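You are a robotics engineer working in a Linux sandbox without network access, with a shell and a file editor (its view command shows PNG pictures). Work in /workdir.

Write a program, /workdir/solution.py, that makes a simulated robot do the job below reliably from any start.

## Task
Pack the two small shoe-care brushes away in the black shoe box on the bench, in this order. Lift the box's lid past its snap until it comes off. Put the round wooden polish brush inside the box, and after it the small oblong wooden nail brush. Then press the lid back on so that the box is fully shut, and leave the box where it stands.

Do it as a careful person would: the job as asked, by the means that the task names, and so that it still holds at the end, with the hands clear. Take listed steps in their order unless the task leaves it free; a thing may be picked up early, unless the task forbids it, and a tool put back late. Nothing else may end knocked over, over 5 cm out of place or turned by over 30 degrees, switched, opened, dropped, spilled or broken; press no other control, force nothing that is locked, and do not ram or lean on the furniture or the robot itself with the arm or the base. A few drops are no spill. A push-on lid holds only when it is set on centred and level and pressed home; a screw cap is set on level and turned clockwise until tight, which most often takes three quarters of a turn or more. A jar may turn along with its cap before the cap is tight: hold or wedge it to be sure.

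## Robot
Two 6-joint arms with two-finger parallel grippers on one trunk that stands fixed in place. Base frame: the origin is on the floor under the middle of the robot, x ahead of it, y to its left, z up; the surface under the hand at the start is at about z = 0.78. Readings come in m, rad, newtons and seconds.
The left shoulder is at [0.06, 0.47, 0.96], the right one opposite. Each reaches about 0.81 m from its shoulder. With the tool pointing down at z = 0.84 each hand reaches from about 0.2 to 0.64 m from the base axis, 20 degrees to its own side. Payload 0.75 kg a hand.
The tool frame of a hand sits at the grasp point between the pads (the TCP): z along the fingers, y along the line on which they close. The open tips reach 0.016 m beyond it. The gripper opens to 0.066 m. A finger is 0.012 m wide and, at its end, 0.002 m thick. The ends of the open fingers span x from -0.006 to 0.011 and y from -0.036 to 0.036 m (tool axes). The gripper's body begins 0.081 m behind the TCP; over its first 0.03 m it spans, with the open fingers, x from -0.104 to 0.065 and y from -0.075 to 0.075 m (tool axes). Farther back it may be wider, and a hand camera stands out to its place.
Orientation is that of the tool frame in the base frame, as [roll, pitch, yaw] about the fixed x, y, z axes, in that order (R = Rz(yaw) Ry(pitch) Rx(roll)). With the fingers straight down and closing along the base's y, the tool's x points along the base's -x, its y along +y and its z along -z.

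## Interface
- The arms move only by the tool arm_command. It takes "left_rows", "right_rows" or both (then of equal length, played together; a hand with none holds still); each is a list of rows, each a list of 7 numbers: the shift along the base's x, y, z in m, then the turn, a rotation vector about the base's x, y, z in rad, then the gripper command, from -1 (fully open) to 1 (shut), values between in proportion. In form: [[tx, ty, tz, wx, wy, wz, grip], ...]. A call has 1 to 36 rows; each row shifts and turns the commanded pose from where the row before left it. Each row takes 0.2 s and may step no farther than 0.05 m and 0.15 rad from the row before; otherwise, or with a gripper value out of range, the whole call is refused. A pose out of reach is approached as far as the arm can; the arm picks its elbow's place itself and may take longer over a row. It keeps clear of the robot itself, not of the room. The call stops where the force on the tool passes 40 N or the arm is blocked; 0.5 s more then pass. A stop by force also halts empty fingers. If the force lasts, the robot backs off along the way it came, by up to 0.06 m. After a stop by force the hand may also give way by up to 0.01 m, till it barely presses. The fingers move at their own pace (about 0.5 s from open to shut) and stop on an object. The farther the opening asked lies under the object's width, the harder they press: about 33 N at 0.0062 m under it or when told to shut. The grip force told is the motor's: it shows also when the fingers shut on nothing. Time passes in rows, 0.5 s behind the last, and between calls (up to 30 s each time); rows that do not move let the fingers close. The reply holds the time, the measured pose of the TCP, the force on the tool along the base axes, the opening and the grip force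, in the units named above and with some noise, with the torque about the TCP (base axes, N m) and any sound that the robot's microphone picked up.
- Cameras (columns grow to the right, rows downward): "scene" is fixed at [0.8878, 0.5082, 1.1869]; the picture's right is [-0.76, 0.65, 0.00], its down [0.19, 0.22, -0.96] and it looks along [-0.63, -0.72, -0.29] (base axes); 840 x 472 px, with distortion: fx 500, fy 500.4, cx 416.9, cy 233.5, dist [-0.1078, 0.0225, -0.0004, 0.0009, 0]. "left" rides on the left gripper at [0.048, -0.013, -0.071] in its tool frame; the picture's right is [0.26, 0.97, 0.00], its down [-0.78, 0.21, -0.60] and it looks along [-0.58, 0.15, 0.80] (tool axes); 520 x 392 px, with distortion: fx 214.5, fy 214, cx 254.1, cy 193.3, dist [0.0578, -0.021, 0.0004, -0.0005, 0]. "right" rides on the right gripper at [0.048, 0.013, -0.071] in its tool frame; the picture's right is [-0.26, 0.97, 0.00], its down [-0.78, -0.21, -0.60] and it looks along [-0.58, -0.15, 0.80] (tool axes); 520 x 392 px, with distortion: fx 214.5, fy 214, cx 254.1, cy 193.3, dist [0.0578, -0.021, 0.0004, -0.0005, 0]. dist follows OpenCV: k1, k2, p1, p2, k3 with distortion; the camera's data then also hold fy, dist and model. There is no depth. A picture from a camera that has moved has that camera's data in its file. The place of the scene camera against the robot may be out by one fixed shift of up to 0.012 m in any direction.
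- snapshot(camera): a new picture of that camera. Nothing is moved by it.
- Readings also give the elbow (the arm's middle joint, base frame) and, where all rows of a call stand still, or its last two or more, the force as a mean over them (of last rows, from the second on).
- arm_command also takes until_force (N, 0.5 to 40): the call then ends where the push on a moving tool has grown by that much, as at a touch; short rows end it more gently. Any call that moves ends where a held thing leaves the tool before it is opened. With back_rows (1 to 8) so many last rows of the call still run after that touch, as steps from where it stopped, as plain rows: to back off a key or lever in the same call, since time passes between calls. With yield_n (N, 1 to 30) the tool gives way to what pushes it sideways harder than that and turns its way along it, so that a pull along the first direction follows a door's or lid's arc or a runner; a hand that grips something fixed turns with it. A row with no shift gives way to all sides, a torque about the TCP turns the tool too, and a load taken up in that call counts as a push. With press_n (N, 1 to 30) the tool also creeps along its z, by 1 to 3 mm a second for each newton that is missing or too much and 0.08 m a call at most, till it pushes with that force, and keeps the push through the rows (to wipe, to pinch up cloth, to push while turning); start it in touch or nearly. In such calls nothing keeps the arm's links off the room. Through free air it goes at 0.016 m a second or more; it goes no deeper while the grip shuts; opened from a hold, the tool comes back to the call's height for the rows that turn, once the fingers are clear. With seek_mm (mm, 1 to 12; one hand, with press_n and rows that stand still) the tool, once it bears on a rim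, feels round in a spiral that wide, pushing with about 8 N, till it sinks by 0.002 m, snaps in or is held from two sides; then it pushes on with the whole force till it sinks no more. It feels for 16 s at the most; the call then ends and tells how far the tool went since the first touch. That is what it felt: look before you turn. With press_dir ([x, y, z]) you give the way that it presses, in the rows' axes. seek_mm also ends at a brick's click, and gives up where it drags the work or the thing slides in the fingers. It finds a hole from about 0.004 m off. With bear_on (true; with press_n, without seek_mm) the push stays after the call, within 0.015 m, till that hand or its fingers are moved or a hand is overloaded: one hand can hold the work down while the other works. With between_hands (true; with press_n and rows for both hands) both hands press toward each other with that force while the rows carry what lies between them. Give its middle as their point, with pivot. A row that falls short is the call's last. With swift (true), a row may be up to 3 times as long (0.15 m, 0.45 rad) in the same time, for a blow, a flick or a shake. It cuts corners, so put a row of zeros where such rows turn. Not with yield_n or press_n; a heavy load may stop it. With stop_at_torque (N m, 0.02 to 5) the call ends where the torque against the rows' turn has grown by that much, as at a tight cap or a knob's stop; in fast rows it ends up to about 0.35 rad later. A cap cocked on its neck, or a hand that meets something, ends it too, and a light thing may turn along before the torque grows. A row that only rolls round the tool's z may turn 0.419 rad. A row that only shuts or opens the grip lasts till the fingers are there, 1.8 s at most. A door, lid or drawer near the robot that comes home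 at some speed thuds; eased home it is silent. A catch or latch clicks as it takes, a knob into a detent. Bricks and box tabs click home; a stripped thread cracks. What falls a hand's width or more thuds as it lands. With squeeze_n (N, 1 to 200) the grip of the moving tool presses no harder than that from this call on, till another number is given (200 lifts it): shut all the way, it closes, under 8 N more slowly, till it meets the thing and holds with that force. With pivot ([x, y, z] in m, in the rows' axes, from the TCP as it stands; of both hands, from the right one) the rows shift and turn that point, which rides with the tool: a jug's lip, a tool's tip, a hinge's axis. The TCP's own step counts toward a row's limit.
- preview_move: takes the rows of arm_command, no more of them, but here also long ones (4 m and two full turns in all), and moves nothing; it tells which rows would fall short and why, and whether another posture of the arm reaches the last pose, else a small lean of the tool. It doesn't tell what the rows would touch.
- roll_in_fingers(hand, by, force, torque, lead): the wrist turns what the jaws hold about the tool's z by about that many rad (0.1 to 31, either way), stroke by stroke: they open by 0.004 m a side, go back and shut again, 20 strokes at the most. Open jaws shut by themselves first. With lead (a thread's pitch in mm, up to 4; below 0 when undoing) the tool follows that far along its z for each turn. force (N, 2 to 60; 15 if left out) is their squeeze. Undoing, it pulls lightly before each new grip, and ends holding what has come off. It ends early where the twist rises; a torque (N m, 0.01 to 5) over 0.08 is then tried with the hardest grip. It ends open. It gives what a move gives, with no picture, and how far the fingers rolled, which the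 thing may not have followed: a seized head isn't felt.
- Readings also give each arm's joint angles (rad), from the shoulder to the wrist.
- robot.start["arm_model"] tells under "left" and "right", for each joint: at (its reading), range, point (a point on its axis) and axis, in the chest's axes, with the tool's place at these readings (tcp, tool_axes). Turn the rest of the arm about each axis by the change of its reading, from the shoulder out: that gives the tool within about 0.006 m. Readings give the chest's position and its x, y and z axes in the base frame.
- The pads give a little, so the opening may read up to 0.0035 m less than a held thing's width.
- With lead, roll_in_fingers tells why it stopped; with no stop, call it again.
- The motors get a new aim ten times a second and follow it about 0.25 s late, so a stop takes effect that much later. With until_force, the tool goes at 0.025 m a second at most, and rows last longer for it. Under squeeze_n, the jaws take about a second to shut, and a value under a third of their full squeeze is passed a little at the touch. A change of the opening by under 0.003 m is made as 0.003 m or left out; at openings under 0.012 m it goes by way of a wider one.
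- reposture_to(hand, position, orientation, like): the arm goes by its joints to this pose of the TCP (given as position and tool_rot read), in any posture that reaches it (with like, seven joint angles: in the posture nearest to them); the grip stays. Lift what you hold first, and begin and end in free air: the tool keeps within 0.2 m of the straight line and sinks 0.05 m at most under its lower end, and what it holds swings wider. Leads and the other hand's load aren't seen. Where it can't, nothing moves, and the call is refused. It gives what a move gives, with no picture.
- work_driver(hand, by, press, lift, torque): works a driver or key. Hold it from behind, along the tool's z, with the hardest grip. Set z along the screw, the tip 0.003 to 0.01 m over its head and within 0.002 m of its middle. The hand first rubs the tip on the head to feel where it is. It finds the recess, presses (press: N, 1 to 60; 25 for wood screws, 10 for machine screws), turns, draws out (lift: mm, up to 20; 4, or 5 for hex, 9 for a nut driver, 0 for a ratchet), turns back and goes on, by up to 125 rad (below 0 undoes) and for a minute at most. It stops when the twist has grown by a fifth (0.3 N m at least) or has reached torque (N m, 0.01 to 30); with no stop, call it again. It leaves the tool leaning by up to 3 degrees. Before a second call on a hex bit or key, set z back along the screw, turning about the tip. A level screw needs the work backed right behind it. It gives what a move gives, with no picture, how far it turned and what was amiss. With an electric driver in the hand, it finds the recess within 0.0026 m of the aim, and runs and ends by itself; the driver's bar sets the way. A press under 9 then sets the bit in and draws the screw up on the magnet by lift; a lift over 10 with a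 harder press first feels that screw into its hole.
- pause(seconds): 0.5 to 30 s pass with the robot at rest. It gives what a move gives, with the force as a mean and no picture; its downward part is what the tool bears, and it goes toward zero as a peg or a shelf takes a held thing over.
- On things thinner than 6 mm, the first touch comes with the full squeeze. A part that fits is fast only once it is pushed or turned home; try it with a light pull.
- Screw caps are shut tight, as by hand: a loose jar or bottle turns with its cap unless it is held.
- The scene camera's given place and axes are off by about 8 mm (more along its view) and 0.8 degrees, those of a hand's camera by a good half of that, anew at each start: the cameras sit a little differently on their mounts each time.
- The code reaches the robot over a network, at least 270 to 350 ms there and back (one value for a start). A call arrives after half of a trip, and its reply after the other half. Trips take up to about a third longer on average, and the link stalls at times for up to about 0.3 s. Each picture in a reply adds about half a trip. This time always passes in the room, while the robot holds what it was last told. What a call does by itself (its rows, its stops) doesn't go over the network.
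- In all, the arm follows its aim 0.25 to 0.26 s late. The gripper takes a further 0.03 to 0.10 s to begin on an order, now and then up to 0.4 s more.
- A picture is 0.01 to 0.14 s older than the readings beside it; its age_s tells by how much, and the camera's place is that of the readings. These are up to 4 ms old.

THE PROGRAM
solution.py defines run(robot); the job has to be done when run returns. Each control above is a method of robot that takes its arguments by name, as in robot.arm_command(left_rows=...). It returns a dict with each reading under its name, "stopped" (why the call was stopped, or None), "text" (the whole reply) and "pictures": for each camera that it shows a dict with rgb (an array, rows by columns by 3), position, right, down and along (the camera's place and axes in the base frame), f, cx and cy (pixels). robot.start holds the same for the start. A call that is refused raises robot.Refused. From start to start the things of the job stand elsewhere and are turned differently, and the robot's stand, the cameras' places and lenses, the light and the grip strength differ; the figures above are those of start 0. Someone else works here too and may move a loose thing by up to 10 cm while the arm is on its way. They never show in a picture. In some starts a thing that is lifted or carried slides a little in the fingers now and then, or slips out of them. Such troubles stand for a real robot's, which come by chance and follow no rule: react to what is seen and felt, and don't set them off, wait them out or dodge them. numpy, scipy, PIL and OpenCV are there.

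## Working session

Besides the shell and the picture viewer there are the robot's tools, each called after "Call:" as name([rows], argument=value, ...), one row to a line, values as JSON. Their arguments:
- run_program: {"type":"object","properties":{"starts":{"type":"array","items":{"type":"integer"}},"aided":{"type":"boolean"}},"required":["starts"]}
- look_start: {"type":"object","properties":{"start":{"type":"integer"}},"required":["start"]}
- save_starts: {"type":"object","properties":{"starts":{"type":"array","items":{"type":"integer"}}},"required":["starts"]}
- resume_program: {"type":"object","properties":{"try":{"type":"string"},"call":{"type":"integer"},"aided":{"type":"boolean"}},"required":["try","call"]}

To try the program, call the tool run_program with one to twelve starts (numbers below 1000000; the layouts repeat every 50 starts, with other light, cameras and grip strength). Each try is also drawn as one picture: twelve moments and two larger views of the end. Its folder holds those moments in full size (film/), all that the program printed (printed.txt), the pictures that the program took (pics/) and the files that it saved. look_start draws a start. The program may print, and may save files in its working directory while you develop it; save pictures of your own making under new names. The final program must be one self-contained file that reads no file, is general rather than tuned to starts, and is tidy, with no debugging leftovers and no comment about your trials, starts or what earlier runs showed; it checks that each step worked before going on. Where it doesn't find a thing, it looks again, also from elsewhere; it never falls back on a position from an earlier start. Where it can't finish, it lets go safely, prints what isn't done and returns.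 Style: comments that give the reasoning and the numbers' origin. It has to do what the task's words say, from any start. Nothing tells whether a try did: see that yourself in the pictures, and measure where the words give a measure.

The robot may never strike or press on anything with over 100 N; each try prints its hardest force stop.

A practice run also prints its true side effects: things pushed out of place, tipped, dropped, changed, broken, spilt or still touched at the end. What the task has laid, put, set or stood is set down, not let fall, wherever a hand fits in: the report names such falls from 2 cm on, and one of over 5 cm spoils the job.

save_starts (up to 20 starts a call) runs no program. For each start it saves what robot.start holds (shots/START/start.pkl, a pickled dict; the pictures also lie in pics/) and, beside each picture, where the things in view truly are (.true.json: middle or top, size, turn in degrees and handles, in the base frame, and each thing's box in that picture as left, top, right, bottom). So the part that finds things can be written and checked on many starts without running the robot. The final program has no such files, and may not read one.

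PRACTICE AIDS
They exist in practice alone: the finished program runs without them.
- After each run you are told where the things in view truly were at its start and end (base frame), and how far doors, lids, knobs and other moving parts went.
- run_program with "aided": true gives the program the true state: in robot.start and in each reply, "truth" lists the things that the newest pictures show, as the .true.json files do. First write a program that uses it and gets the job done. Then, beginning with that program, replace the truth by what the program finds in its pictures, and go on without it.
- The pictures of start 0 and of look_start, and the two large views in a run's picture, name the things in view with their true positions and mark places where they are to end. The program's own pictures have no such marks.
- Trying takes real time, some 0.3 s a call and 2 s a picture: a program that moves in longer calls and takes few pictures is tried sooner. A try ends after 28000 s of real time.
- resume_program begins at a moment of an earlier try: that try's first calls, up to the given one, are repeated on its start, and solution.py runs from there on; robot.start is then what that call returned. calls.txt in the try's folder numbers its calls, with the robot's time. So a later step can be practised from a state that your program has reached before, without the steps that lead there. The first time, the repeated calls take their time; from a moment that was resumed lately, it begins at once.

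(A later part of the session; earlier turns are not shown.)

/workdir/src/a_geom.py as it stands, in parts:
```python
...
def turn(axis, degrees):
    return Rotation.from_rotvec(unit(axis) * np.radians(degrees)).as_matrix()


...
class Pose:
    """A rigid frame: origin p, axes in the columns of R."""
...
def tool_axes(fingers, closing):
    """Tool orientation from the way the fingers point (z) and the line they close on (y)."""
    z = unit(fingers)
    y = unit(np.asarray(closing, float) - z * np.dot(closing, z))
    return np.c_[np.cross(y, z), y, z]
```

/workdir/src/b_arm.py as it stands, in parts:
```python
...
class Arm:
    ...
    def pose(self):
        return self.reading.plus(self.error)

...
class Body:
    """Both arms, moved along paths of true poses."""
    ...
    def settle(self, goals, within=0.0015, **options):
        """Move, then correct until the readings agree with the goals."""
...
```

Call:
run_program(starts=[0,2,4,6,7,10,13,14], aided=true)

```text
start 0: the program ran to its end; ended at 35 s after 29 calls; force stops 0; side effects: none; picture: runs/012_start0/film.png
truly, at the start (base frame, m): shoe box middle [0.51, -0.1, 0.838], turned -90.0 degrees; round polish brush middle [0.572, 0.146, 0.811], turned 137.0 degrees; nail brush middle [0.475, 0.135, 0.797], turned 118.0 degrees; box lid middle [0.51, -0.1, 0.882], turned -90.0 degrees
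truly, at the end (base frame, m): shoe box middle [0.51, -0.1, 0.838], turned -90.0 degrees; round polish brush middle [0.572, 0.146, 0.811], turned 137.0 degrees; nail brush middle [0.475, 0.135, 0.797], turned 118.0 degrees; box lid middle [0.51, -0.1, 0.882], turned -90.0 degrees; black school shoe middle [0.661, 0.387, 0.822], turned -89.0 degrees
truly, parts that move: right bench drawer slides from 0 (shut) to 320 (open) mm: 0 at the start, 0 to 0 on the way, 0 at the end; left bench drawer slides from 0 (shut) to 320 (open) mm: 0 at the start, 0 to 0 on the way, 0 at the end
survey [-2.4  3.6 -0.3 -0.   0.2 -0.3] [-1.4 -0.7  1.3  0.9  0.6  0.2]
['stopped', 'text', 'taken', 'truth']
survey2 [-1.2  1.6 -5.9  0.2  0.7  0. ] [-3.  -0.7 -0.9  0.2  0.5  0.1]
round [-1.2  0.5 -6.4  0.1  0.5  0.4] [-4.3  3.3 -6.5 -0.1  2.5  0.1]
round2 [-3.6 -0.1 -9.4  0.4  0.6 -0.5] [-0.9  0.8 -4.6 -0.3  1.4  1.3]
x [ -2.4   0.3 -36.7  -3.1  -4.9  -0.6] [-1.4 -3.8  0.2 -0.4  0.   0.8]
nail [ -3.7   0.3 -53.    8.9   2.3  -0.6] [ 0.3  2.4 -3.3  0.4  0.6 -1.7]
nail2 [ -1.1   7.9 -39.2   5.9   1.9   0.1] [ 1.5  3.4 -1.3 -0.1  0.4 -0.5]
   small [3, 0, 0] [ 1.1 -0.1  2.9] [-0.1 -0.6 -0.1]
   small [-3, 0, 0] [-0.7  0.3 -1.7] [ 0.2 -0.1  0.2]
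   small [0, 0, 3] [-1.   0.  -0.1] [-0.2  0.3 -0.1]
   small [0, 0, -3] [1.1 0.  3. ] [ 0.1 -0.7  0.1]
   small [0, 3, 0] [-0.9 -0.  -2.7] [ 0.1  0.9 -0.3]
   small [0, -3, 0] [-1.4 -0.7  0.4] [-0.  -0.2  0.2]
   small [2, 0, 0] [ 1.  -1.8  2.2] [-0.1 -0.4  0. ]
   small [0, 0, 0] [-0.4 -0.3 -2.9] [ 0.  -0.  -0.3]
[-33.  -42.2  41.1  45.3 -38.7 -32.1] [  5.9 -10.5 -19.7 -11.3  -4.9   0.5]

start 2: the program ran to its end; ended at 35 s after 29 calls; force stops 0; side effects: none; picture: runs/012_start2/film.png
truly, at the start (base frame, m): shoe box middle [0.46, -0.1, 0.838], turned -90.0 degrees; round polish brush middle [0.579, 0.183, 0.811], turned -55.0 degrees; nail brush middle [0.299, 0.2, 0.797], turned 173.0 degrees; box lid middle [0.46, -0.1, 0.882], turned -90.0 degrees
truly, at the end (base frame, m): shoe box middle [0.46, -0.1, 0.838], turned -90.0 degrees; round polish brush middle [0.579, 0.183, 0.811], turned -55.0 degrees; nail brush middle [0.299, 0.2, 0.797], turned 173.0 degrees; box lid middle [0.46, -0.1, 0.882], turned -90.0 degrees; black school shoe middle [0.611, 0.387, 0.822], turned -89.0 degrees; black school shoe middle [0.622, 0.501, 0.823], turned -87.0 degrees
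survey [ 0.5  2.2  0.5 -0.1  0.  -0. ] [-0.7 -0.1 -0.2  0.5  1.   0.3]
['stopped', 'text', 'taken', 'truth']
survey2 [-2.   1.7 -5.9  0.3  0.7 -0.1] [-2.7 -2.3 -1.6  0.3  0.2  0.3]
round [-0.7 -1.2 -5.7 -0.1  0.2 -0.1] [-4.3  4.1 -2.9  0.1  2.4  0.4]
round2 [-2.9  1.  -4.3 -0.1  0.4  0.1] [-1.   0.2 -0.3 -0.4  1.   1.5]
x [ -5.7   2.1 -16.9  -1.9  -2.4   0.5] [-1.7 -0.2 -0.9 -0.2  0.6  0.3]
nail [  0.7  -0.1 -28.5   0.7  -0.6  -0.2] [ 0.3  1.2 -1.6  0.4 -0.1 -1.6]
nail2 [  1.6  -3.1 -18.   -1.   -0.9  -0.3] [ 0.3 -0.7 -2.2 -0.1  0.1 -0.6]
   small [3, 0, 0] [ 0.8  0.6 -0.4] [-0.  -0.3 -0.1]
   small [-3, 0, 0] [-0.2  0.2  0.2] [ 0.2  0.2 -0.1]
   small [0, 0, 3] [ 0.4 -0.4  1. ] [-0.1  0.   0.2]
   small [0, 0, -3] [1.  0.  0.2] [ 0.2 -0.5 -0.1]
   small [0, 3, 0] [ 0.6  0.2 -0.6] [-0.1  0.3 -0.1]
   small [0, -3, 0] [-2.   0.5 -0.1] [-0.   0.   0.3]
   small [2, 0, 0] [ 0.6 -0.4  0.4] [ 0.   0.1 -0.4]
   small [0, 0, 0] [-0.2  0.4 -0.4] [ 0.1 -0.1  0.2]
[ -0.8 -25.4 -49.8  -1.3  49.3  -1.1] [  2.5 -12.1 -14.2 -13.4  -9.2  -0.3]

start 4: the program ran to its end; ended at 31 s after 29 calls; force stops 0; side effects: none; picture: runs/012_start4/film.png
truly, at the start (base frame, m): shoe box middle [0.46, -0.05, 0.838], turned -90.0 degrees; round polish brush middle [0.646, 0.196, 0.811], turned -56.0 degrees; nail brush middle [0.437, 0.291, 0.797], turned -82.0 degrees; box lid middle [0.46, -0.05, 0.882], turned -90.0 degrees
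truly, at the end (base frame, m): shoe box middle [0.46, -0.05, 0.838], turned -90.0 degrees; round polish brush middle [0.646, 0.196, 0.811], turned -56.0 degrees; nail brush middle [0.437, 0.291, 0.797], turned -82.0 degrees; black school shoe middle [0.611, 0.437, 0.822], turned -89.0 degrees; black polish lid middle [0.805, 0.27, 0.799], turned -90.0 degrees; black polish tin middle [0.805, 0.27, 0.79], turned -90.0 degrees; box lid middle [0.46, -0.05, 0.882], turned -90.0 degrees; black school shoe middle [0.622, 0.551, 0.823], turned -87.0 degrees; plastic bath mug middle [0.942, 0.201, 0.838], turned -100.0 degrees; sponge middle [0.87, 0.01, 0.796]; steel basin middle [0.885, 0.47, 0.819], turned -90.0 degrees
survey [ 1.6 -0.5  0.6 -0.2  0.5 -0.4] [-2.4 -1.9  1.4  0.7  0.2  0.1]
['stopped', 'text', 'taken', 'truth']
survey2 [-2.5  2.7 -5.4  0.5  0.7 -0. ] [-4.4 -1.8  1.2  0.4  0.4  0.2]
round [-39.5   5.7  -2.9   1.    3.3   0.4] [-25.4 -11.4  -2.3 -43.9   1.6   0.7]
round2 [-43.2  16.9 -14.9   2.6   5.3   0.9] [-28.8 -24.4  -2.1  -1.6  -9.6 -43.5]
x [-57.1  24.4 -93.7  -1.   -2.    0.4] [-26.8 -76.2  18.3  -1.5  -9.8 -44.7]
nail [ 127.5  -58.7 -111.8    0.3   -0.7  -95.7] [-27.1 -28.7  -8.4 -49.8 -82.  -11. ]
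nail2 [ 138.6  -64.   -39.1    1.4   -3.  -103.2] [-27.6 -78.7  -9.4 -49.9 -81.9 -10.8]
   small [3, 0, 0] [-4.6  0.  -1.1] [-0.1  0.4  0.3]
   small [-3, 0, 0] [-3.6 -0.2  9.7] [ 0.3 -0.8  0.2]
   small [0, 0, 3] [-6.  -0.2 -2.6] [-0.3  0.8 -0.2]
   small [0, 0, -3] [-6.3 -0.6 -3.6] [0.1 1.3 0.1]
   small [0, 3, 0] [-5.1 -1.6 -2.6] [0.1 0.8 0.3]
   small [0, -3, 0] [-3.6  0.7 -0.2] [-0.1  0.1  0.2]
   small [2, 0, 0] [-5.8 -3.4 -5.6] [-0.3  1.2 -0.3]
   small [0, 0, 0] [-3.4 -0.5 -0.7] [-0.1  0.5 -0.1]
[  1.9 -41.1  41.1 -37.9 -41.1  44.7] [-40.3   2.7 -50.  -28.1 -37.4  31.9]

start 6: the program ran to its end; ended at 34 s after 29 calls; force stops 0; side effects: shoe box/cap is still touched; picture: runs/012_start6/film.png
truly, at the start (base frame, m): shoe box middle [0.51, -0.1, 0.838], turned -90.0 degrees; round polish brush middle [0.575, 0.17, 0.811], turned 170.0 degrees; nail brush middle [0.367, 0.073, 0.797], turned 69.0 degrees; box lid middle [0.51, -0.1, 0.882], turned -90.0 degrees
truly, at the end (base frame, m): shoe box middle [0.514, -0.115, 0.838], turned -88.0 degrees; round polish brush middle [0.575, 0.17, 0.811], turned 170.0 degrees; nail brush middle [0.367, 0.073, 0.797], turned 69.0 degrees; box lid middle [0.514, -0.115, 0.882], turned -88.0 degrees; black school shoe middle [0.66, 0.388, 0.822], turned -89.0 degrees
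truly, parts that move: right bench drawer slides from 0 (shut) to 320 (open) mm: 0 at the start, 0 to 0 on the way, 0 at the end; left bench drawer slides from 0 (shut) to 320 (open) mm: 0 at the start, 0 to 0 on the way, 0 at the end
survey [-1.1  1.   2.8 -0.4  0.3 -0.1] [-2.1 -0.3 -2.4  0.6  0.9  0.2]
['stopped', 'text', 'taken', 'truth']
survey2 [-1.1  0.5 -6.9  0.2  0.7 -0.3] [-1.3 -3.6  0.9  0.1  0.2  0.2]
round [ 0.7 -0.5 -5.9  0.  -0.1  0.2] [-3.7  3.4 -5.1  0.   2.3 -0. ]
round2 [-0.7  2.3 -1.3  0.1  0.4 -0.3] [-0.9  3.1 -3.5 -0.1  1.2  1.5]
x [ -2.5   0.5 -25.4  -2.2  -3.3   0.7] [-1.2 -0.7  0.9 -0.5  0.3  0.4]
nail [ -2.3   1.8 -35.3   5.7  -2.7  -0.1] [ 0.9  0.8 -3.   0.6  0.5 -1.6]
nail2 [ 3.3  2.   1.4  1.9 -2.9 -0.1] [-1.1 -1.6 -0.7 -0.   0.1 -0.4]
   small [3, 0, 0] [1.9 1.4 1.4] [-0.1 -0.5 -0.1]
   small [-3, 0, 0] [-1.2  0.3 -2.2] [ 0.2 -0.   0.1]
   small [0, 0, 3] [-0.1 -0.2  0.1] [ 0.1 -0.   0.1]
   small [0, 0, -3] [ 1.  -0.6  2.1] [-0.5 -0.5 -0.2]
   small [0, 3, 0] [-0.4  1.5  0.6] [0.2 0.2 0.2]
   small [0, -3, 0] [-0.3  0.4 -0.2] [ 0.1 -0.2  0.2]
   small [2, 0, 0] [0.3 0.8 0.4] [ 0.   0.2 -0.2]
   small [0, 0, 0] [-0.7  0.2 -1.1] [ 0.1 -0.   0.1]
[-34.1 -11.3 -47.9  44.7  44.9 -44.8] [ -0.  -11.8 -16.4 -12.3  -6.8   2. ]

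start 7: the program ran to its end; ended at 36 s after 29 calls; force stops 0; side effects: none; picture: runs/012_start7/film.png
truly, at the start (base frame, m): shoe box middle [0.46, -0.05, 0.838], turned -90.0 degrees; round polish brush middle [0.565, 0.31, 0.811], turned -26.0 degrees; nail brush middle [0.4, 0.277, 0.797], turned 147.0 degrees; box lid middle [0.46, -0.05, 0.882], turned -90.0 degrees
truly, at the end (base frame, m): shoe box middle [0.46, -0.05, 0.838], turned -90.0 degrees; round polish brush middle [0.565, 0.31, 0.811], turned -26.0 degrees; nail brush middle [0.4, 0.277, 0.797], turned 147.0 degrees; box lid middle [0.46, -0.05, 0.882], turned -90.0 degrees; black school shoe middle [0.611, 0.437, 0.822], turned -89.0 degrees; black school shoe middle [0.622, 0.551, 0.823], turned -87.0 degrees; black polish lid middle [0.805, 0.27, 0.799], turned -90.0 degrees; black polish tin middle [0.805, 0.27, 0.79], turned -90.0 degrees
survey [-1.7 -0.8 -3.   0.1  0.4 -0.2] [-1.5 -0.2  2.5  0.6  0.4 -0.1]
['stopped', 'text', 'taken', 'truth']
survey2 [-0.8  2.8 -5.5  0.1  0.6  0.2] [-2.4 -2.5 -2.2  0.3  0.7  0.4]
round [ 0.5  1.  -1.1 -0.4  0.1 -0.3] [-4.6  2.4 -3.8  0.   2.3  0.2]
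round2 [-1.9  1.6 -2.   0.2  0.3  0.2] [-1.3 -0.2 -1.3 -0.3  1.4  1.6]
x [ 0.2 -0.2 -0.9 -0.1 -0.2  0.4] [-1.6 -2.3 -0.6 -0.6  0.1  0.4]
nail [ 2.  -1.4  5.9  0.  -0.  -1. ] [ 0.2  1.7 -1.   0.6  0.2 -1.6]
nail2 [ 0.9 -0.7  2.  -0.   0.   0.1] [-0.2  1.5 -2.6 -0.3  0.  -0.8]
   small [3, 0, 0] [-0.1  0.1  0.5] [-0.  -0.2  0. ]
   small [-3, 0, 0] [ 1.1  0.2 -0.2] [ 0.1 -0.  -0.1]
   small [0, 0, 3] [-1.1  0.4 -0.2] [0.1 0.1 0.1]
   small [0, 0, -3] [ 0.7 -0.3  0.9] [-0.3 -0.7  0.1]
   small [0, 3, 0] [ 0.2 -1.2 -0.2] [ 0.   0.4 -0.2]
   small [0, -3, 0] [-1.  -0.2  1.2] [0.2 0.2 0.2]
   small [2, 0, 0] [1.2 0.2 1.2] [-0.  -0.2  0. ]
   small [0, 0, 0] [ 0.7  0.9 -0.8] [-0.  -0.3  0. ]
[  6.   -0.3  -8.8 -10.7  -4.2  13.2] [  4.2  -3.1 -14.5 -10.5  -9.   -3.7]

start 10: the program ran to its end; ended at 36 s after 29 calls; force stops 0; side effects: none; picture: runs/012_start10/film.png
truly, at the start (base frame, m): shoe box middle [0.46, -0.1, 0.838], turned -90.0 degrees; round polish brush middle [0.568, 0.212, 0.811], turned 108.0 degrees; nail brush middle [0.496, 0.119, 0.797], turned 1.0 degrees; box lid middle [0.46, -0.1, 0.882], turned -90.0 degrees
truly, at the end (base frame, m): shoe box middle [0.46, -0.1, 0.838], turned -90.0 degrees; round polish brush middle [0.568, 0.212, 0.811], turned 108.0 degrees; nail brush middle [0.496, 0.119, 0.797], turned 1.0 degrees; box lid middle [0.46, -0.1, 0.882], turned -90.0 degrees; black school shoe middle [0.61, 0.388, 0.822], turned -89.0 degrees; black polish lid middle [0.805, 0.22, 0.799], turned -90.0 degrees; black polish tin middle [0.805, 0.22, 0.79], turned -90.0 degrees; black school shoe middle [0.622, 0.501, 0.823], turned -87.0 degrees; sponge middle [0.87, -0.04, 0.796]
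survey [ 0.9  0.6  0.5 -0.3  0.3 -0.2] [-2.2 -1.6 -0.2  0.7  0.8  0. ]
['stopped', 'text', 'taken', 'truth']
survey2 [-1.1  1.5 -7.1  0.3  0.6 -0. ] [-1.8 -0.4 -2.1  0.3  0.1  0.4]
round [-2.8 -2.1 -4.8 -0.3  0.2 -0.1] [-3.5  1.8 -3.2  0.3  2.1  0.6]
round2 [-1.7  1.6 -1.9 -0.1  0.4 -0.1] [-1.4  0.9 -1.6 -0.3  1.4  1.5]
x [-2.6  0.5  0.3  0.3 -0.4  0.7] [-1.1 -1.8  0.7 -0.5  0.5  0.7]
nail [-4.7  0.2 -9.9  1.2  1.4  0.2] [-0.7  1.8 -3.8  0.6 -0.  -1.8]
nail2 [ 0.4  3.  -0.9  0.1  0.2 -0.3] [ 2.1 -0.1  1.4  0.1 -0.3 -0.8]
   small [3, 0, 0] [-0.6  0.8  0.9] [-0.2 -0.2 -0.1]
   small [-3, 0, 0] [0.2 0.6 0. ] [0.2 0.1 0.1]
   small [0, 0, 3] [-0.4 -0.5 -0.6] [-0.1  0.3  0.3]
   small [0, 0, -3] [ 2.8 -0.7  2.1] [-0.1 -0.9 -0.5]
   small [0, 3, 0] [-3.   0.9 -2.3] [0.2 0.8 0.2]
   small [0, -3, 0] [-1.7  0.2 -0.5] [-0.1  0.1  0.2]
   small [2, 0, 0] [1.9 0.4 0.9] [-0.1 -0.3 -0.1]
   small [0, 0, 0] [0.2 0.  0.5] [ 0.3 -0.3  0.2]
[  2.7  16.  -49.6  -8.9  34.6   5.5] [  4.1  -9.7 -13.  -10.7 -12.5  -0.5]

start 13: the program ran to its end; ended at 37 s after 29 calls; force stops 0; side effects: none; picture: runs/012_start13/film.png
truly, at the start (base frame, m): shoe box middle [0.46, -0.15, 0.838], turned -90.0 degrees; round polish brush middle [0.505, 0.221, 0.811], turned -42.0 degrees; nail brush middle [0.528, 0.106, 0.797], turned -107.0 degrees; box lid middle [0.46, -0.15, 0.882], turned -90.0 degrees
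truly, at the end (base frame, m): shoe box middle [0.46, -0.15, 0.838], turned -90.0 degrees; round polish brush middle [0.505, 0.221, 0.811], turned -42.0 degrees; nail brush middle [0.528, 0.106, 0.797], turned -107.0 degrees; box lid middle [0.46, -0.15, 0.882], turned -90.0 degrees; black school shoe middle [0.61, 0.338, 0.822], turned -89.0 degrees; black polish lid middle [0.805, 0.17, 0.799], turned -90.0 degrees; black polish tin middle [0.805, 0.17, 0.79], turned -90.0 degrees; black school shoe middle [0.622, 0.451, 0.823], turned -87.0 degrees; sponge middle [0.87, -0.09, 0.796]; plastic bath mug middle [0.942, 0.102, 0.838], turned -100.0 degrees; steel basin middle [0.885, 0.37, 0.819], turned -90.0 degrees
survey [-1.3  1.5  2.6 -0.4  0.5 -0.1] [ 0.4 -0.  -0.8  0.8  0.9  0.4]
['stopped', 'text', 'taken', 'truth']
survey2 [-0.7  2.8 -4.8  0.1  0.7 -0. ] [-3.6 -0.3 -0.1  0.5  0.5  0.3]
round [ 0.3  0.4 -4.8  0.1  0.4 -0.5] [-3.2  2.5 -4.6 -0.3  2.5 -0.1]
round2 [-0.1 -1.5 -1.2 -0.2  0.  -0. ] [-2.2  0.4 -0.6 -0.3  1.4  1.3]
x [ 0.1 -1.4  0.5  0.1 -0.3  0.6] [-2.2  0.2 -0.7 -0.4  0.5  0.8]
nail [-8.3  9.9  1.3  1.2 -0.5 -5.8] [  0.8  10.7  -5.5  -2.1 -17.6   3.9]
nail2 [-15.4  17.4 -33.3   3.6   3.7  -3.9] [  1.2   1.9  -2.2  -0.7 -14.3   2.6]
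   small [3, 0, 0] [0.6 0.1 0.3] [  0. -13.   2.]
   small [-3, 0, 0] [-0.6  0.9 -0.4] [ -0.1 -12.9   2.3]
   small [0, 0, 3] [2.4 0.3 1.1] [  0.2 -12.9   1.8]
   small [0, 0, -3] [-3.5 -0.1 -2.8] [  0.2 -12.    2.5]
   small [0, 3, 0] [-0.3  0.  -0.7] [  0.3 -12.3   1.9]
   small [0, -3, 0] [2.1 0.9 3.1] [  0.6 -13.5   2.4]
   small [2, 0, 0] [0.8 0.2 2. ] [  0.4 -13.1   1.9]
   small [0, 0, 0] [-0.2  0.4 -0.3] [  0.  -13.    2.4]
[  6.3  45.1 -46.4   9.9  45.8  46.4] [-28.3  11.9  -1.4  28.4  38.2  50. ]

start 14: the program ran to its end; ended at 32 s after 29 calls; force stops 0; side effects: none; picture: runs/012_start14/film.png
truly, at the start (base frame, m): shoe box middle [0.51, -0.15, 0.838], turned -90.0 degrees; round polish brush middle [0.605, 0.058, 0.811], turned 24.0 degrees; nail brush middle [0.572, 0.17, 0.797], turned -169.0 degrees; box lid middle [0.51, -0.15, 0.882], turned -90.0 degrees
truly, at the end (base frame, m): shoe box middle [0.51, -0.15, 0.838], turned -90.0 degrees; round polish brush middle [0.605, 0.058, 0.811], turned 24.0 degrees; nail brush middle [0.572, 0.17, 0.797], turned -169.0 degrees; black school shoe middle [0.66, 0.338, 0.822], turned -89.0 degrees; box lid middle [0.51, -0.15, 0.882], turned -90.0 degrees; black school shoe middle [0.672, 0.451, 0.823], turned -87.0 degrees; black polish lid middle [0.855, 0.17, 0.799], turned -90.0 degrees; black polish tin middle [0.855, 0.17, 0.79], turned -90.0 degrees
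truly, parts that move: left bench drawer slides from 0 (shut) to 320 (open) mm: 0 at the start, 0 to 0 on the way, 0 at the end
survey [ 0.2  1.8 -0.4 -0.1  0.  -0. ] [-1.3  0.7 -0.5  0.5  0.5  0.3]
['stopped', 'text', 'taken', 'truth']
survey2 [-2.2  1.1 -5.   0.3  0.8 -0. ] [-2.5 -0.2 -2.9  0.5  0.3  0.4]
round [-61.1  65.9   8.5   2.4   5.4   0.6] [-59.3 -12.6  -2.2 -50.    0.8   0.5]
round2 [-71.1  57.4   1.2   4.2   5.9  -0.8] [-55.7 -29.6   4.2  -2.2 -14.2 -50.5]
x [-98.4  77.1 -90.8   2.6   0.6  -2. ] [-53.4 -82.2  25.4  -2.  -14.6 -51.4]
nail [-93.3  -4.6 -79.7   2.9   1.7 -12.5] [-52.9 -33.8  -1.  -56.1 -83.7 -16.6]
nail2 [-111.1    4.1  -48.4    3.6    2.8  -13.4] [-53.9 -83.3  -1.8 -56.  -83.6 -16.3]
   small [3, 0, 0] [-3.7 -1.1 -0.4] [-0.1  0.2  0. ]
   small [-3, 0, 0] [-3.4 -0.3  9.5] [ 0.1 -1.  -0.5]
   small [0, 0, 3] [-7.2  2.2 -3.2] [-0.1  0.6 -0.1]
   small [0, 0, -3] [-6.1  1.1 -2.1] [0.6 0.9 0.1]
   small [0, 3, 0] [-3.1 -0.2 -1. ] [ 0.1  0.6 -0.3]
   small [0, -3, 0] [-5.5  2.1 -4. ] [-0.1  0.7  0.3]
   small [2, 0, 0] [-5.4  0.9 -5.9] [ 0.5  0.9 -0.2]
   small [0, 0, 0] [-2.3  1.8  0.3] [-0.1  0.1  0.2]
[-43.   49.9 -49.9  44.   49.9  46.8] [ 22.2  -5.9 -50.  -48.8 -48.2  49.5]
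```

```bash
cd /workdir
cat > dev/d2.py <<'EOF'

import pickle
def run(robot):
    b=Body(robot); L,R=b.arms; shots=[]
    down=tool_axes(-Z,Y)
    for yaw in (0,45,90):
        b.settle({L:Pose([0.42,0.44,1.05],turn(Z,yaw)@down)})
        shots.append((robot.snapshot(camera='scene')['pictures']['scene'],L.pose.p,L.pose.R))
    b.settle({L:Pose([0.42,0.52,1.16],tool_axes([0.1,0.9,-0.1],X))})
    shots.append((robot.snapshot(camera='scene')['pictures']['scene'],L.pose.p,L.pose.R))
    pickle.dump(shots,open('shots.pkl','wb'))
    b.settle({L:Pose([0.42,0.3,1.05],down)})
    r=robot.arm_command(left_rows=[[0.03,0,0,0,0,0,-1]]*12)
    print(r['stopped'],[l for l in r['text'].split('\n') if not l.startswith(('left_','right_','chest','time'))],r['left_position'],r['left_joint angles'])
    r=robot.arm_command(left_rows=[[-0.02,0,0,0,0,0,-1]]*5); print(r['left_position'])
EOF
cat src/a_geom.py src/b_arm.py dev/d2.py > solution.py
```

```text
(no output)
```

Call:
run_program(starts=[2], aided=true)

```text
start 2: the program ran to its end; ended at 72 s after 24 calls; force stops 0; side effects: none; picture: runs/013_start2/film.png
truly, at the start (base frame, m): shoe box middle [0.46, -0.1, 0.838], turned -90.0 degrees; round polish brush middle [0.579, 0.183, 0.811], turned -55.0 degrees; nail brush middle [0.299, 0.2, 0.797], turned 173.0 degrees; box lid middle [0.46, -0.1, 0.882], turned -90.0 degrees
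truly, at the end (base frame, m): shoe box middle [0.46, -0.1, 0.838], turned -90.0 degrees; round polish brush middle [0.579, 0.183, 0.811], turned -55.0 degrees; nail brush middle [0.299, 0.2, 0.797], turned 173.0 degrees; black school shoe middle [0.611, 0.387, 0.822], turned -89.0 degrees; box lid middle [0.46, -0.1, 0.882], turned -90.0 degrees; black school shoe middle [0.622, 0.501, 0.823], turned -87.0 degrees; black polish lid middle [0.805, 0.22, 0.799], turned -90.0 degrees; black polish tin middle [0.805, 0.22, 0.79], turned -90.0 degrees; steel basin middle [0.885, 0.42, 0.819], turned -90.0 degrees; plastic bath mug middle [0.942, 0.151, 0.838], turned -100.0 degrees
None ['left hand out of reach, approached as far as the arm can: row 8 (row 8: the arm is stretched; short by 0.012 m and 0.0 rad)', "left joints allow a turn about the tool's z of: [2.094, -4.014]"] [0.6459, 0.2622, 0.996] [0.62, 1.08, 0.0, 0.325, -1.031, 1.611, -0.911]
[0.5488, 0.2632, 0.9844]
```

```bash
cd /workdir && ls && cat src/a_geom.py src/b_arm.py
```

```text
dev
pics
runs
shots
solution.py
src
start0
import cv2
import numpy as np
from scipy.spatial.transform import Rotation

X, Y, Z = np.eye(3)


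def unit(v):
    return np.asarray(v, float) / np.linalg.norm(v)


def turn(axis, degrees):
    return Rotation.from_rotvec(unit(axis) * np.radians(degrees)).as_matrix()


def exp(rotvec):
    return Rotation.from_rotvec(rotvec).as_matrix()


def log(matrix):
    return Rotation.from_matrix(matrix).as_rotvec()


class Pose:
    """A rigid frame: origin p, axes in the columns of R."""

    def __init__(self, p=(0, 0, 0), R=np.eye(3)):
        self.p, self.R = np.array(p, float), np.array(R, float)

    def __mul__(self, other):
        return Pose(self.at(other.p), self.R @ other.R)

    def at(self, points):
        return np.asarray(points, float) @ self.R.T + self.p

    def inverse(self):
        return Pose(-self.p @ self.R, self.R.T)

    def shifted(self, shift):
        return Pose(self.p + shift, self.R)

    def turned(self, R, about):
        return Pose(about + R @ (self.p - about), R @ self.R)

    def plus(self, step):
        """step: a shift and a rotation vector about the origin, both in the outer axes."""
        return Pose(self.p + step[:3], exp(step[3:]) @ self.R)

    def minus(self, other):
        return np.r_[self.p - other.p, log(self.R @ other.R.T)]


def tool_axes(fingers, closing):
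    """Tool orientation from the way the fingers point (z) and the line they close on (y)."""
    z = unit(fingers)
    y = unit(np.asarray(closing, float) - z * np.dot(closing, z))
    return np.c_[np.cross(y, z), y, z]


# ---------------------------------------------------------------- arms

FULL_OPENING = 0.066
TIP = 0.016            # the finger tips lie this far beyond the TCP
# A joint stands still until its command leads it by this much (rad, shoulder to wrist);
# measured by turning each joint to and fro in small steps.
DEAD_BAND = np.array([0.003, 0.019, 0.008, 0.005, 0.006, 0.006])
STIR = 0.003           # a joint's turn (rad) over which the lead swings to its other side


class Arm:
    """One arm: kinematics, and commands that lead the wanted pose by the joints' friction."""

    def __init__(self, side, start):
        self.side = side
        model = start["arm_model"][side]
        chest = Pose(start["chest position"], np.array(start["chest axes"]).T)
        self.joints = [j for j, axis in enumerate(model["axis"]) if any(axis)]
        self.axes = [unit(chest.R @ model["axis"][j]) for j in self.joints]
        self.points = [chest.at(model["point"][j]) for j in self.joints]
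        self.q_model = np.array(model["at"])[self.joints]
        self.limits = np.array(model["range"])[self.joints].T
        self.tool_model = chest * Pose(model["tcp"], exp(log(np.array(model["tool_axes"]).T)))
        self.read(start)
        self.command = self.reading
        self.sag = np.zeros(6)       # what the command leads by beyond friction, learnt on the way
        self.error = np.zeros(6)     # true pose minus read pose, as the hand's camera last saw it
        self.gap = FULL_OPENING      # opening asked for

    def read(self, reply):
        value = lambda name: np.array(reply[f"{self.side}_{name}"], float)
        self.reading = Pose(value("position"), Rotation.from_euler("xyz", value("tool_rot")).as_matrix())
        self.q = value("joint angles")[self.joints]
        self.opening = float(value("opening"))
        self.grip_force = float(value("gripper_force"))
        self.force = value("contact_force")

    @property
    def pose(self):
        return self.reading.plus(self.error)

    def forward(self, q):
        """Tool pose and Jacobian at joint angles q."""
        link, axes, points = Pose(), [], []
        for axis, point, angle in zip(self.axes, self.points, q - self.q_model):
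            axes.append(link.R @ axis)
            points.append(link.at(point))
            link = link * Pose().turned(exp(axis * angle), point)
        tool = link * self.tool_model
        return tool, np.c_[np.cross(axes, tool.p - np.array(points)), axes].T

    def solve(self, pose, q):
        """Joint angles near q for a pose, their Jacobian, and whether they reach it."""
        for _ in range(30):
            tool, J = self.forward(q)
            miss = pose.minus(tool)
            if np.abs(miss).max() < 1e-4:
                return q, J, True
            step = np.linalg.solve(J.T @ J + 1e-4 * np.eye(6), J.T @ miss)
            q = np.clip(q + np.clip(step, -0.4, 0.4), *self.limits)
        return q, J, False

    def commands(self, path, push):
        """Commanded poses that make the hand follow the true poses of `path`.

        Each joint's command is put a dead band ahead of it on the side toward which it has to
        turn. `push` (m) is added on top: against a thing it becomes a force of about 0.7 N/mm.
        """
        q, J, _ = self.solve(self.reading, self.q)
        lead = np.linalg.lstsq(J, self.command.minus(self.reading), rcond=1e-3)[0] - self.sag
        lead = np.clip(lead, -DEAD_BAND, DEAD_BAND)
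        result = []
        for k, pose in enumerate(path):
            pose = pose.plus(-self.error)
            q_next, J, _ = self.solve(pose, q)
            lead = np.clip(lead + 2 * DEAD_BAND * (q_next - q) / STIR, -DEAD_BAND, DEAD_BAND)
            q = q_next
            result.append(pose.plus(J @ (lead + self.sag)).shifted(push))
        self.lead = lead
        return result

    def learn_sag(self):
        """After a move through free air, what the command leads by beyond friction is sag."""
        J = self.forward(self.q)[1]
        sag = np.linalg.lstsq(J, self.command.minus(self.reading), rcond=1e-3)[0] - self.lead
        self.sag += 0.7 * (np.clip(sag, -0.05, 0.05) - self.sag)


def between(start, goals, step, swing):
    """Poses from start through the goals, at most `step` m and `swing` rad apart."""
    path = []
    for goal in goals:
        way = goal.minus(start)
        n = int(max(np.linalg.norm(way[:3]) / step, np.linalg.norm(way[3:]) / swing)) + 1
        path += [start.plus(way * k / n) for k in range(1, n + 1)]
        start = goal
    return path


class Stopped(Exception):
    """A move was stopped by force or by a blocked arm."""


class Body:
    """Both arms, moved along paths of true poses."""

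    def __init__(self, robot):
        self.robot = robot
        self.left, self.right = Arm("left", robot.start), Arm("right", robot.start)
        self.arms = (self.left, self.right)
        self.reply = robot.start

    def take(self, reply):
        self.reply = reply
        for arm in self.arms:
            arm.read(reply)

    def play(self, commands, rest=0, **options):
        """Send commanded poses, one list for each arm that moves."""
        rows = {}
        for arm, poses in commands.items():
            # Rows are limited to 0.05 m and 0.15 rad.
            poses = between(arm.command, poses, 0.048, 0.145)
            grip = float(np.clip(1 - 2 * arm.gap / FULL_OPENING, -1, 1))
            rows[arm] = [[*map(float, b.minus(a)), grip] for a, b in zip([arm.command] + poses, poses)]
            arm.command = poses[-1]
        count = max(map(len, rows.values())) + rest
        for own in rows.values():
            own += [[0.0] * 6 + own[-1][6:]] * (count - len(own))
        for k in range(0, count, 36):
            self.take(self.robot.arm_command(
                **{f"{arm.side}_rows": own[k:k + 36] for arm, own in rows.items()}, **options))
            if self.reply["stopped"]:
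                for arm in rows:
                    arm.command = arm.reading
                raise Stopped(self.reply["stopped"])

    def move(self, goals, step=0.03, swing=0.11, push=None, touching=False, rest=0, **options):
        """Move arms through their goals ({arm: pose or poses}), `step` m and `swing` rad a row."""
        commands = {}
        for arm, poses in goals.items():
            poses = poses if isinstance(poses, list) else [poses]
            commands[arm] = arm.commands(between(arm.pose, poses, step, swing), (push or {}).get(arm, 0))
        self.play(commands, rest, **options)
        if not (touching or push):
            for arm in goals:
                arm.learn_sag()

    def settle(self, goals, within=0.0015, **options):
        """Move, then correct until the readings agree with the goals."""
        self.move(goals, **options)
        ends = {arm: poses[-1] if isinstance(poses, list) else poses for arm, poses in goals.items()}
        for _ in range(3):
            # A turn counts as the shift it gives 0.15 m away.
            off = {arm: pose for arm, pose in ends.items()
                   if np.linalg.norm(pose.minus(arm.pose) * [1, 1, 1, .15, .15, .15]) > within}
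            if not off:
                break
            self.move(off)

    def set_gap(self, arm, gap, **options):
        arm.gap = gap
        self.play({arm: [arm.command]}, rest=2, **options)
```

```bash
cd /workdir && ls dev runs && cat dev/kin.py dev/camerr.py dev/mont.py && cat solution.py | tail -60
```

```text
dev:
__pycache__
an.py
camerr.py
d1.py
d2.py
e1.py
e10.py
e2.py
e3.py
e4.py
e5.py
e6.py
e7.py
e8.py
e9.py
ikt.py
kin.py
lib0.py
m0.png
m1.png
mont.py
o.png

runs:
002_start1
003_start1
004_start12
005_start12
006_start12
007_start12
008_start12
009_start12
010_start12
011_start3
011_start5
012_start0
012_start10
012_start13
012_start14
012_start2
012_start4
012_start6
012_start7
013_start2
import numpy as np, pickle
from scipy.spatial.transform import Rotation as Rot
from scipy.optimize import least_squares
S=pickle.load(open('/workdir/shots/0/start.pkl','rb'))
M=S['arm_model']; CH=np.array([0,0,0.96])
IDX=[0,1,3,4,5,6]
def fk(h,q,full=False,M=M):
    m=M[h]; R=np.eye(3); t=np.zeros(3); pts=[];axs=[]
    for j in range(7):
        a=np.array(m['axis'][j]); p=np.array(m['point'][j])
        pts.append(R@p+t+CH); axs.append(R@a)
        if not a.any(): continue
        Rj=Rot.from_rotvec(a/np.linalg.norm(a)*(q[j]-m['at'][j])).as_matrix()
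        t=t+R@(p-Rj@p); R=R@Rj
    P=R@np.array(m['tcp'])+t+CH; Q=R@np.array(m['tool_axes']).T
    return (P,Q,np.array(pts),np.array(axs)) if full else (P,Q)
def ik(h,p,R,q0=None):
    m=M[h]; q0=np.array(m['at'] if q0 is None else q0,float)
    rg=np.array(m['range'])[IDX]
    def f(x):
        q=q0.copy(); q[IDX]=x; P,Q=fk(h,q)
        return np.r_[P-p,0.2*Rot.from_matrix(Q@R.T).as_rotvec()]
    r=least_squares(f,np.clip(q0[IDX],rg[:,0]+1e-4,rg[:,1]-1e-4),bounds=(rg[:,0],rg[:,1]))
    q=q0.copy(); q[IDX]=r.x
    return q,np.linalg.norm(r.fun)
def frame(z,y):
    z=np.array(z,float); z/=np.linalg.norm(z); y=np.array(y,float); y=y-z*(y@z); y/=np.linalg.norm(y)
    return np.c_[np.cross(y,z),y,z]
import numpy as np, pickle, json, cv2, itertools
from scipy.spatial.transform import Rotation as Rot
from scipy.optimize import least_squares
def proj(pic,P,dR=np.zeros(3),dt=np.zeros(3)):
    R=np.array([pic['right'],pic['down'],pic['along']])@Rot.from_rotvec(dR).as_matrix().T
    X=(P-pic['position']-dt)@R.T; x=X[:,0]/X[:,2]; y=X[:,1]/X[:,2]; r2=x*x+y*y
    k1,k2,p1,p2,k3=pic['dist']; d=1+k1*r2+k2*r2*r2
    return np.c_[pic['f']*(x*d+2*p1*x*y+p2*(r2+2*x*x))+pic['cx'],pic['fy']*(y*d+p1*(r2+2*y*y)+2*p2*x*y)+pic['cy']]
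def corners(t):
    c=np.array(list(itertools.product([-.5,.5],repeat=3)))*t['size']
    return c@Rot.from_euler('z',t['yaw'],degrees=True).as_matrix().T+t['centre']
if __name__=='__main__':
  rows=[]
  for i in range(6):
    s=pickle.load(open(f'shots/{i}/start.pkl','rb')); row=[]
    for c in ['left','right']:
        pic=s['pictures'][c]; im=pic['rgb'][...,::-1].copy()
        for t in json.load(open(f'shots/{i}/pics/000_{c}.true.json'))['things']:
            uv=proj(pic,corners(t))
            print(i,c,t['name'],np.round(np.r_[uv.min(0),uv.max(0)]),t.get('box'))
            for u in uv: cv2.circle(im,tuple(int(round(v)) for v in u),2,(0,255,0),-1)
        row.append(im)
    rows.append(np.vstack(row))
  cv2.imwrite('dev/o.png',np.hstack(rows[:3]))
import sys,cv2,numpy as np
# usage: mont.py cols scale files...
cols=int(sys.argv[1]); sc=float(sys.argv[2]); ims=[]
for f in sys.argv[3:]:
    im=cv2.imread(f); im=(255*(im/255.)**0.65).astype(np.uint8)
    if im.shape[1]!=520:
        im=cv2.resize(im,(520,int(520*im.shape[0]/im.shape[1])),interpolation=cv2.INTER_AREA); im=np.vstack([im,np.zeros((392,520,3),np.uint8)])[:392]
    im=cv2.resize(im,None,fx=sc,fy=sc,interpolation=cv2.INTER_CUBIC if sc>1 else cv2.INTER_AREA)
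    cv2.putText(im,f.split('/')[-1],(4,16),0,0.5,(0,255,255),1); ims.append(im)
while len(ims)%cols: ims.append(ims[0]*0)
cv2.imwrite('/workdir/dev/o.png',np.vstack([np.hstack(ims[i:i+cols]) for i in range(0,len(ims),cols)]))
        """Send commanded poses, one list for each arm that moves."""
        rows = {}
        for arm, poses in commands.items():
            # Rows are limited to 0.05 m and 0.15 rad.
            poses = between(arm.command, poses, 0.048, 0.145)
            grip = float(np.clip(1 - 2 * arm.gap / FULL_OPENING, -1, 1))
            rows[arm] = [[*map(float, b.minus(a)), grip] for a, b in zip([arm.command] + poses, poses)]
            arm.command = poses[-1]
        count = max(map(len, rows.values())) + rest
        for own in rows.values():
            own += [[0.0] * 6 + own[-1][6:]] * (count - len(own))
        for k in range(0, count, 36):
            self.take(self.robot.arm_command(
                **{f"{arm.side}_rows": own[k:k + 36] for arm, own in rows.items()}, **options))
            if self.reply["stopped"]:
                for arm in rows:
                    arm.command = arm.reading
                raise Stopped(self.reply["stopped"])

    def move(self, goals, step=0.03, swing=0.11, push=None, touching=False, rest=0, **options):
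        """Move arms through their goals ({arm: pose or poses}), `step` m and `swing` rad a row."""
        commands = {}
        for arm, poses in goals.items():
            poses = poses if isinstance(poses, list) else [poses]
            commands[arm] = arm.commands(between(arm.pose, poses, step, swing), (push or {}).get(arm, 0))
        self.play(commands, rest, **options)
        if not (touching or push):
            for arm in goals:
                arm.learn_sag()

    def settle(self, goals, within=0.0015, **options):
        """Move, then correct until the readings agree with the goals."""
        self.move(goals, **options)
        ends = {arm: poses[-1] if isinstance(poses, list) else poses for arm, poses in goals.items()}
        for _ in range(3):
            # A turn counts as the shift it gives 0.15 m away.
            off = {arm: pose for arm, pose in ends.items()
                   if np.linalg.norm(pose.minus(arm.pose) * [1, 1, 1, .15, .15, .15]) > within}
            if not off:
                break
            self.move(off)

    def set_gap(self, arm, gap, **options):
        arm.gap = gap
        self.play({arm: [arm.command]}, rest=2, **options)

import pickle
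def run(robot):
    b=Body(robot); L,R=b.arms; shots=[]
    down=tool_axes(-Z,Y)
    for yaw in (0,45,90):
        b.settle({L:Pose([0.42,0.44,1.05],turn(Z,yaw)@down)})
        shots.append((robot.snapshot(camera='scene')['pictures']['scene'],L.pose.p,L.pose.R))
    b.settle({L:Pose([0.42,0.52,1.16],tool_axes([0.1,0.9,-0.1],X))})
    shots.append((robot.snapshot(camera='scene')['pictures']['scene'],L.pose.p,L.pose.R))
    pickle.dump(shots,open('shots.pkl','wb'))
    b.settle({L:Pose([0.42,0.3,1.05],down)})
    r=robot.arm_command(left_rows=[[0.03,0,0,0,0,0,-1]]*12)
    print(r['stopped'],[l for l in r['text'].split('\n') if not l.startswith(('left_','right_','chest','time'))],r['left_position'],r['left_joint angles'])
    r=robot.arm_command(left_rows=[[-0.02,0,0,0,0,0,-1]]*5); print(r['left_position'])
```

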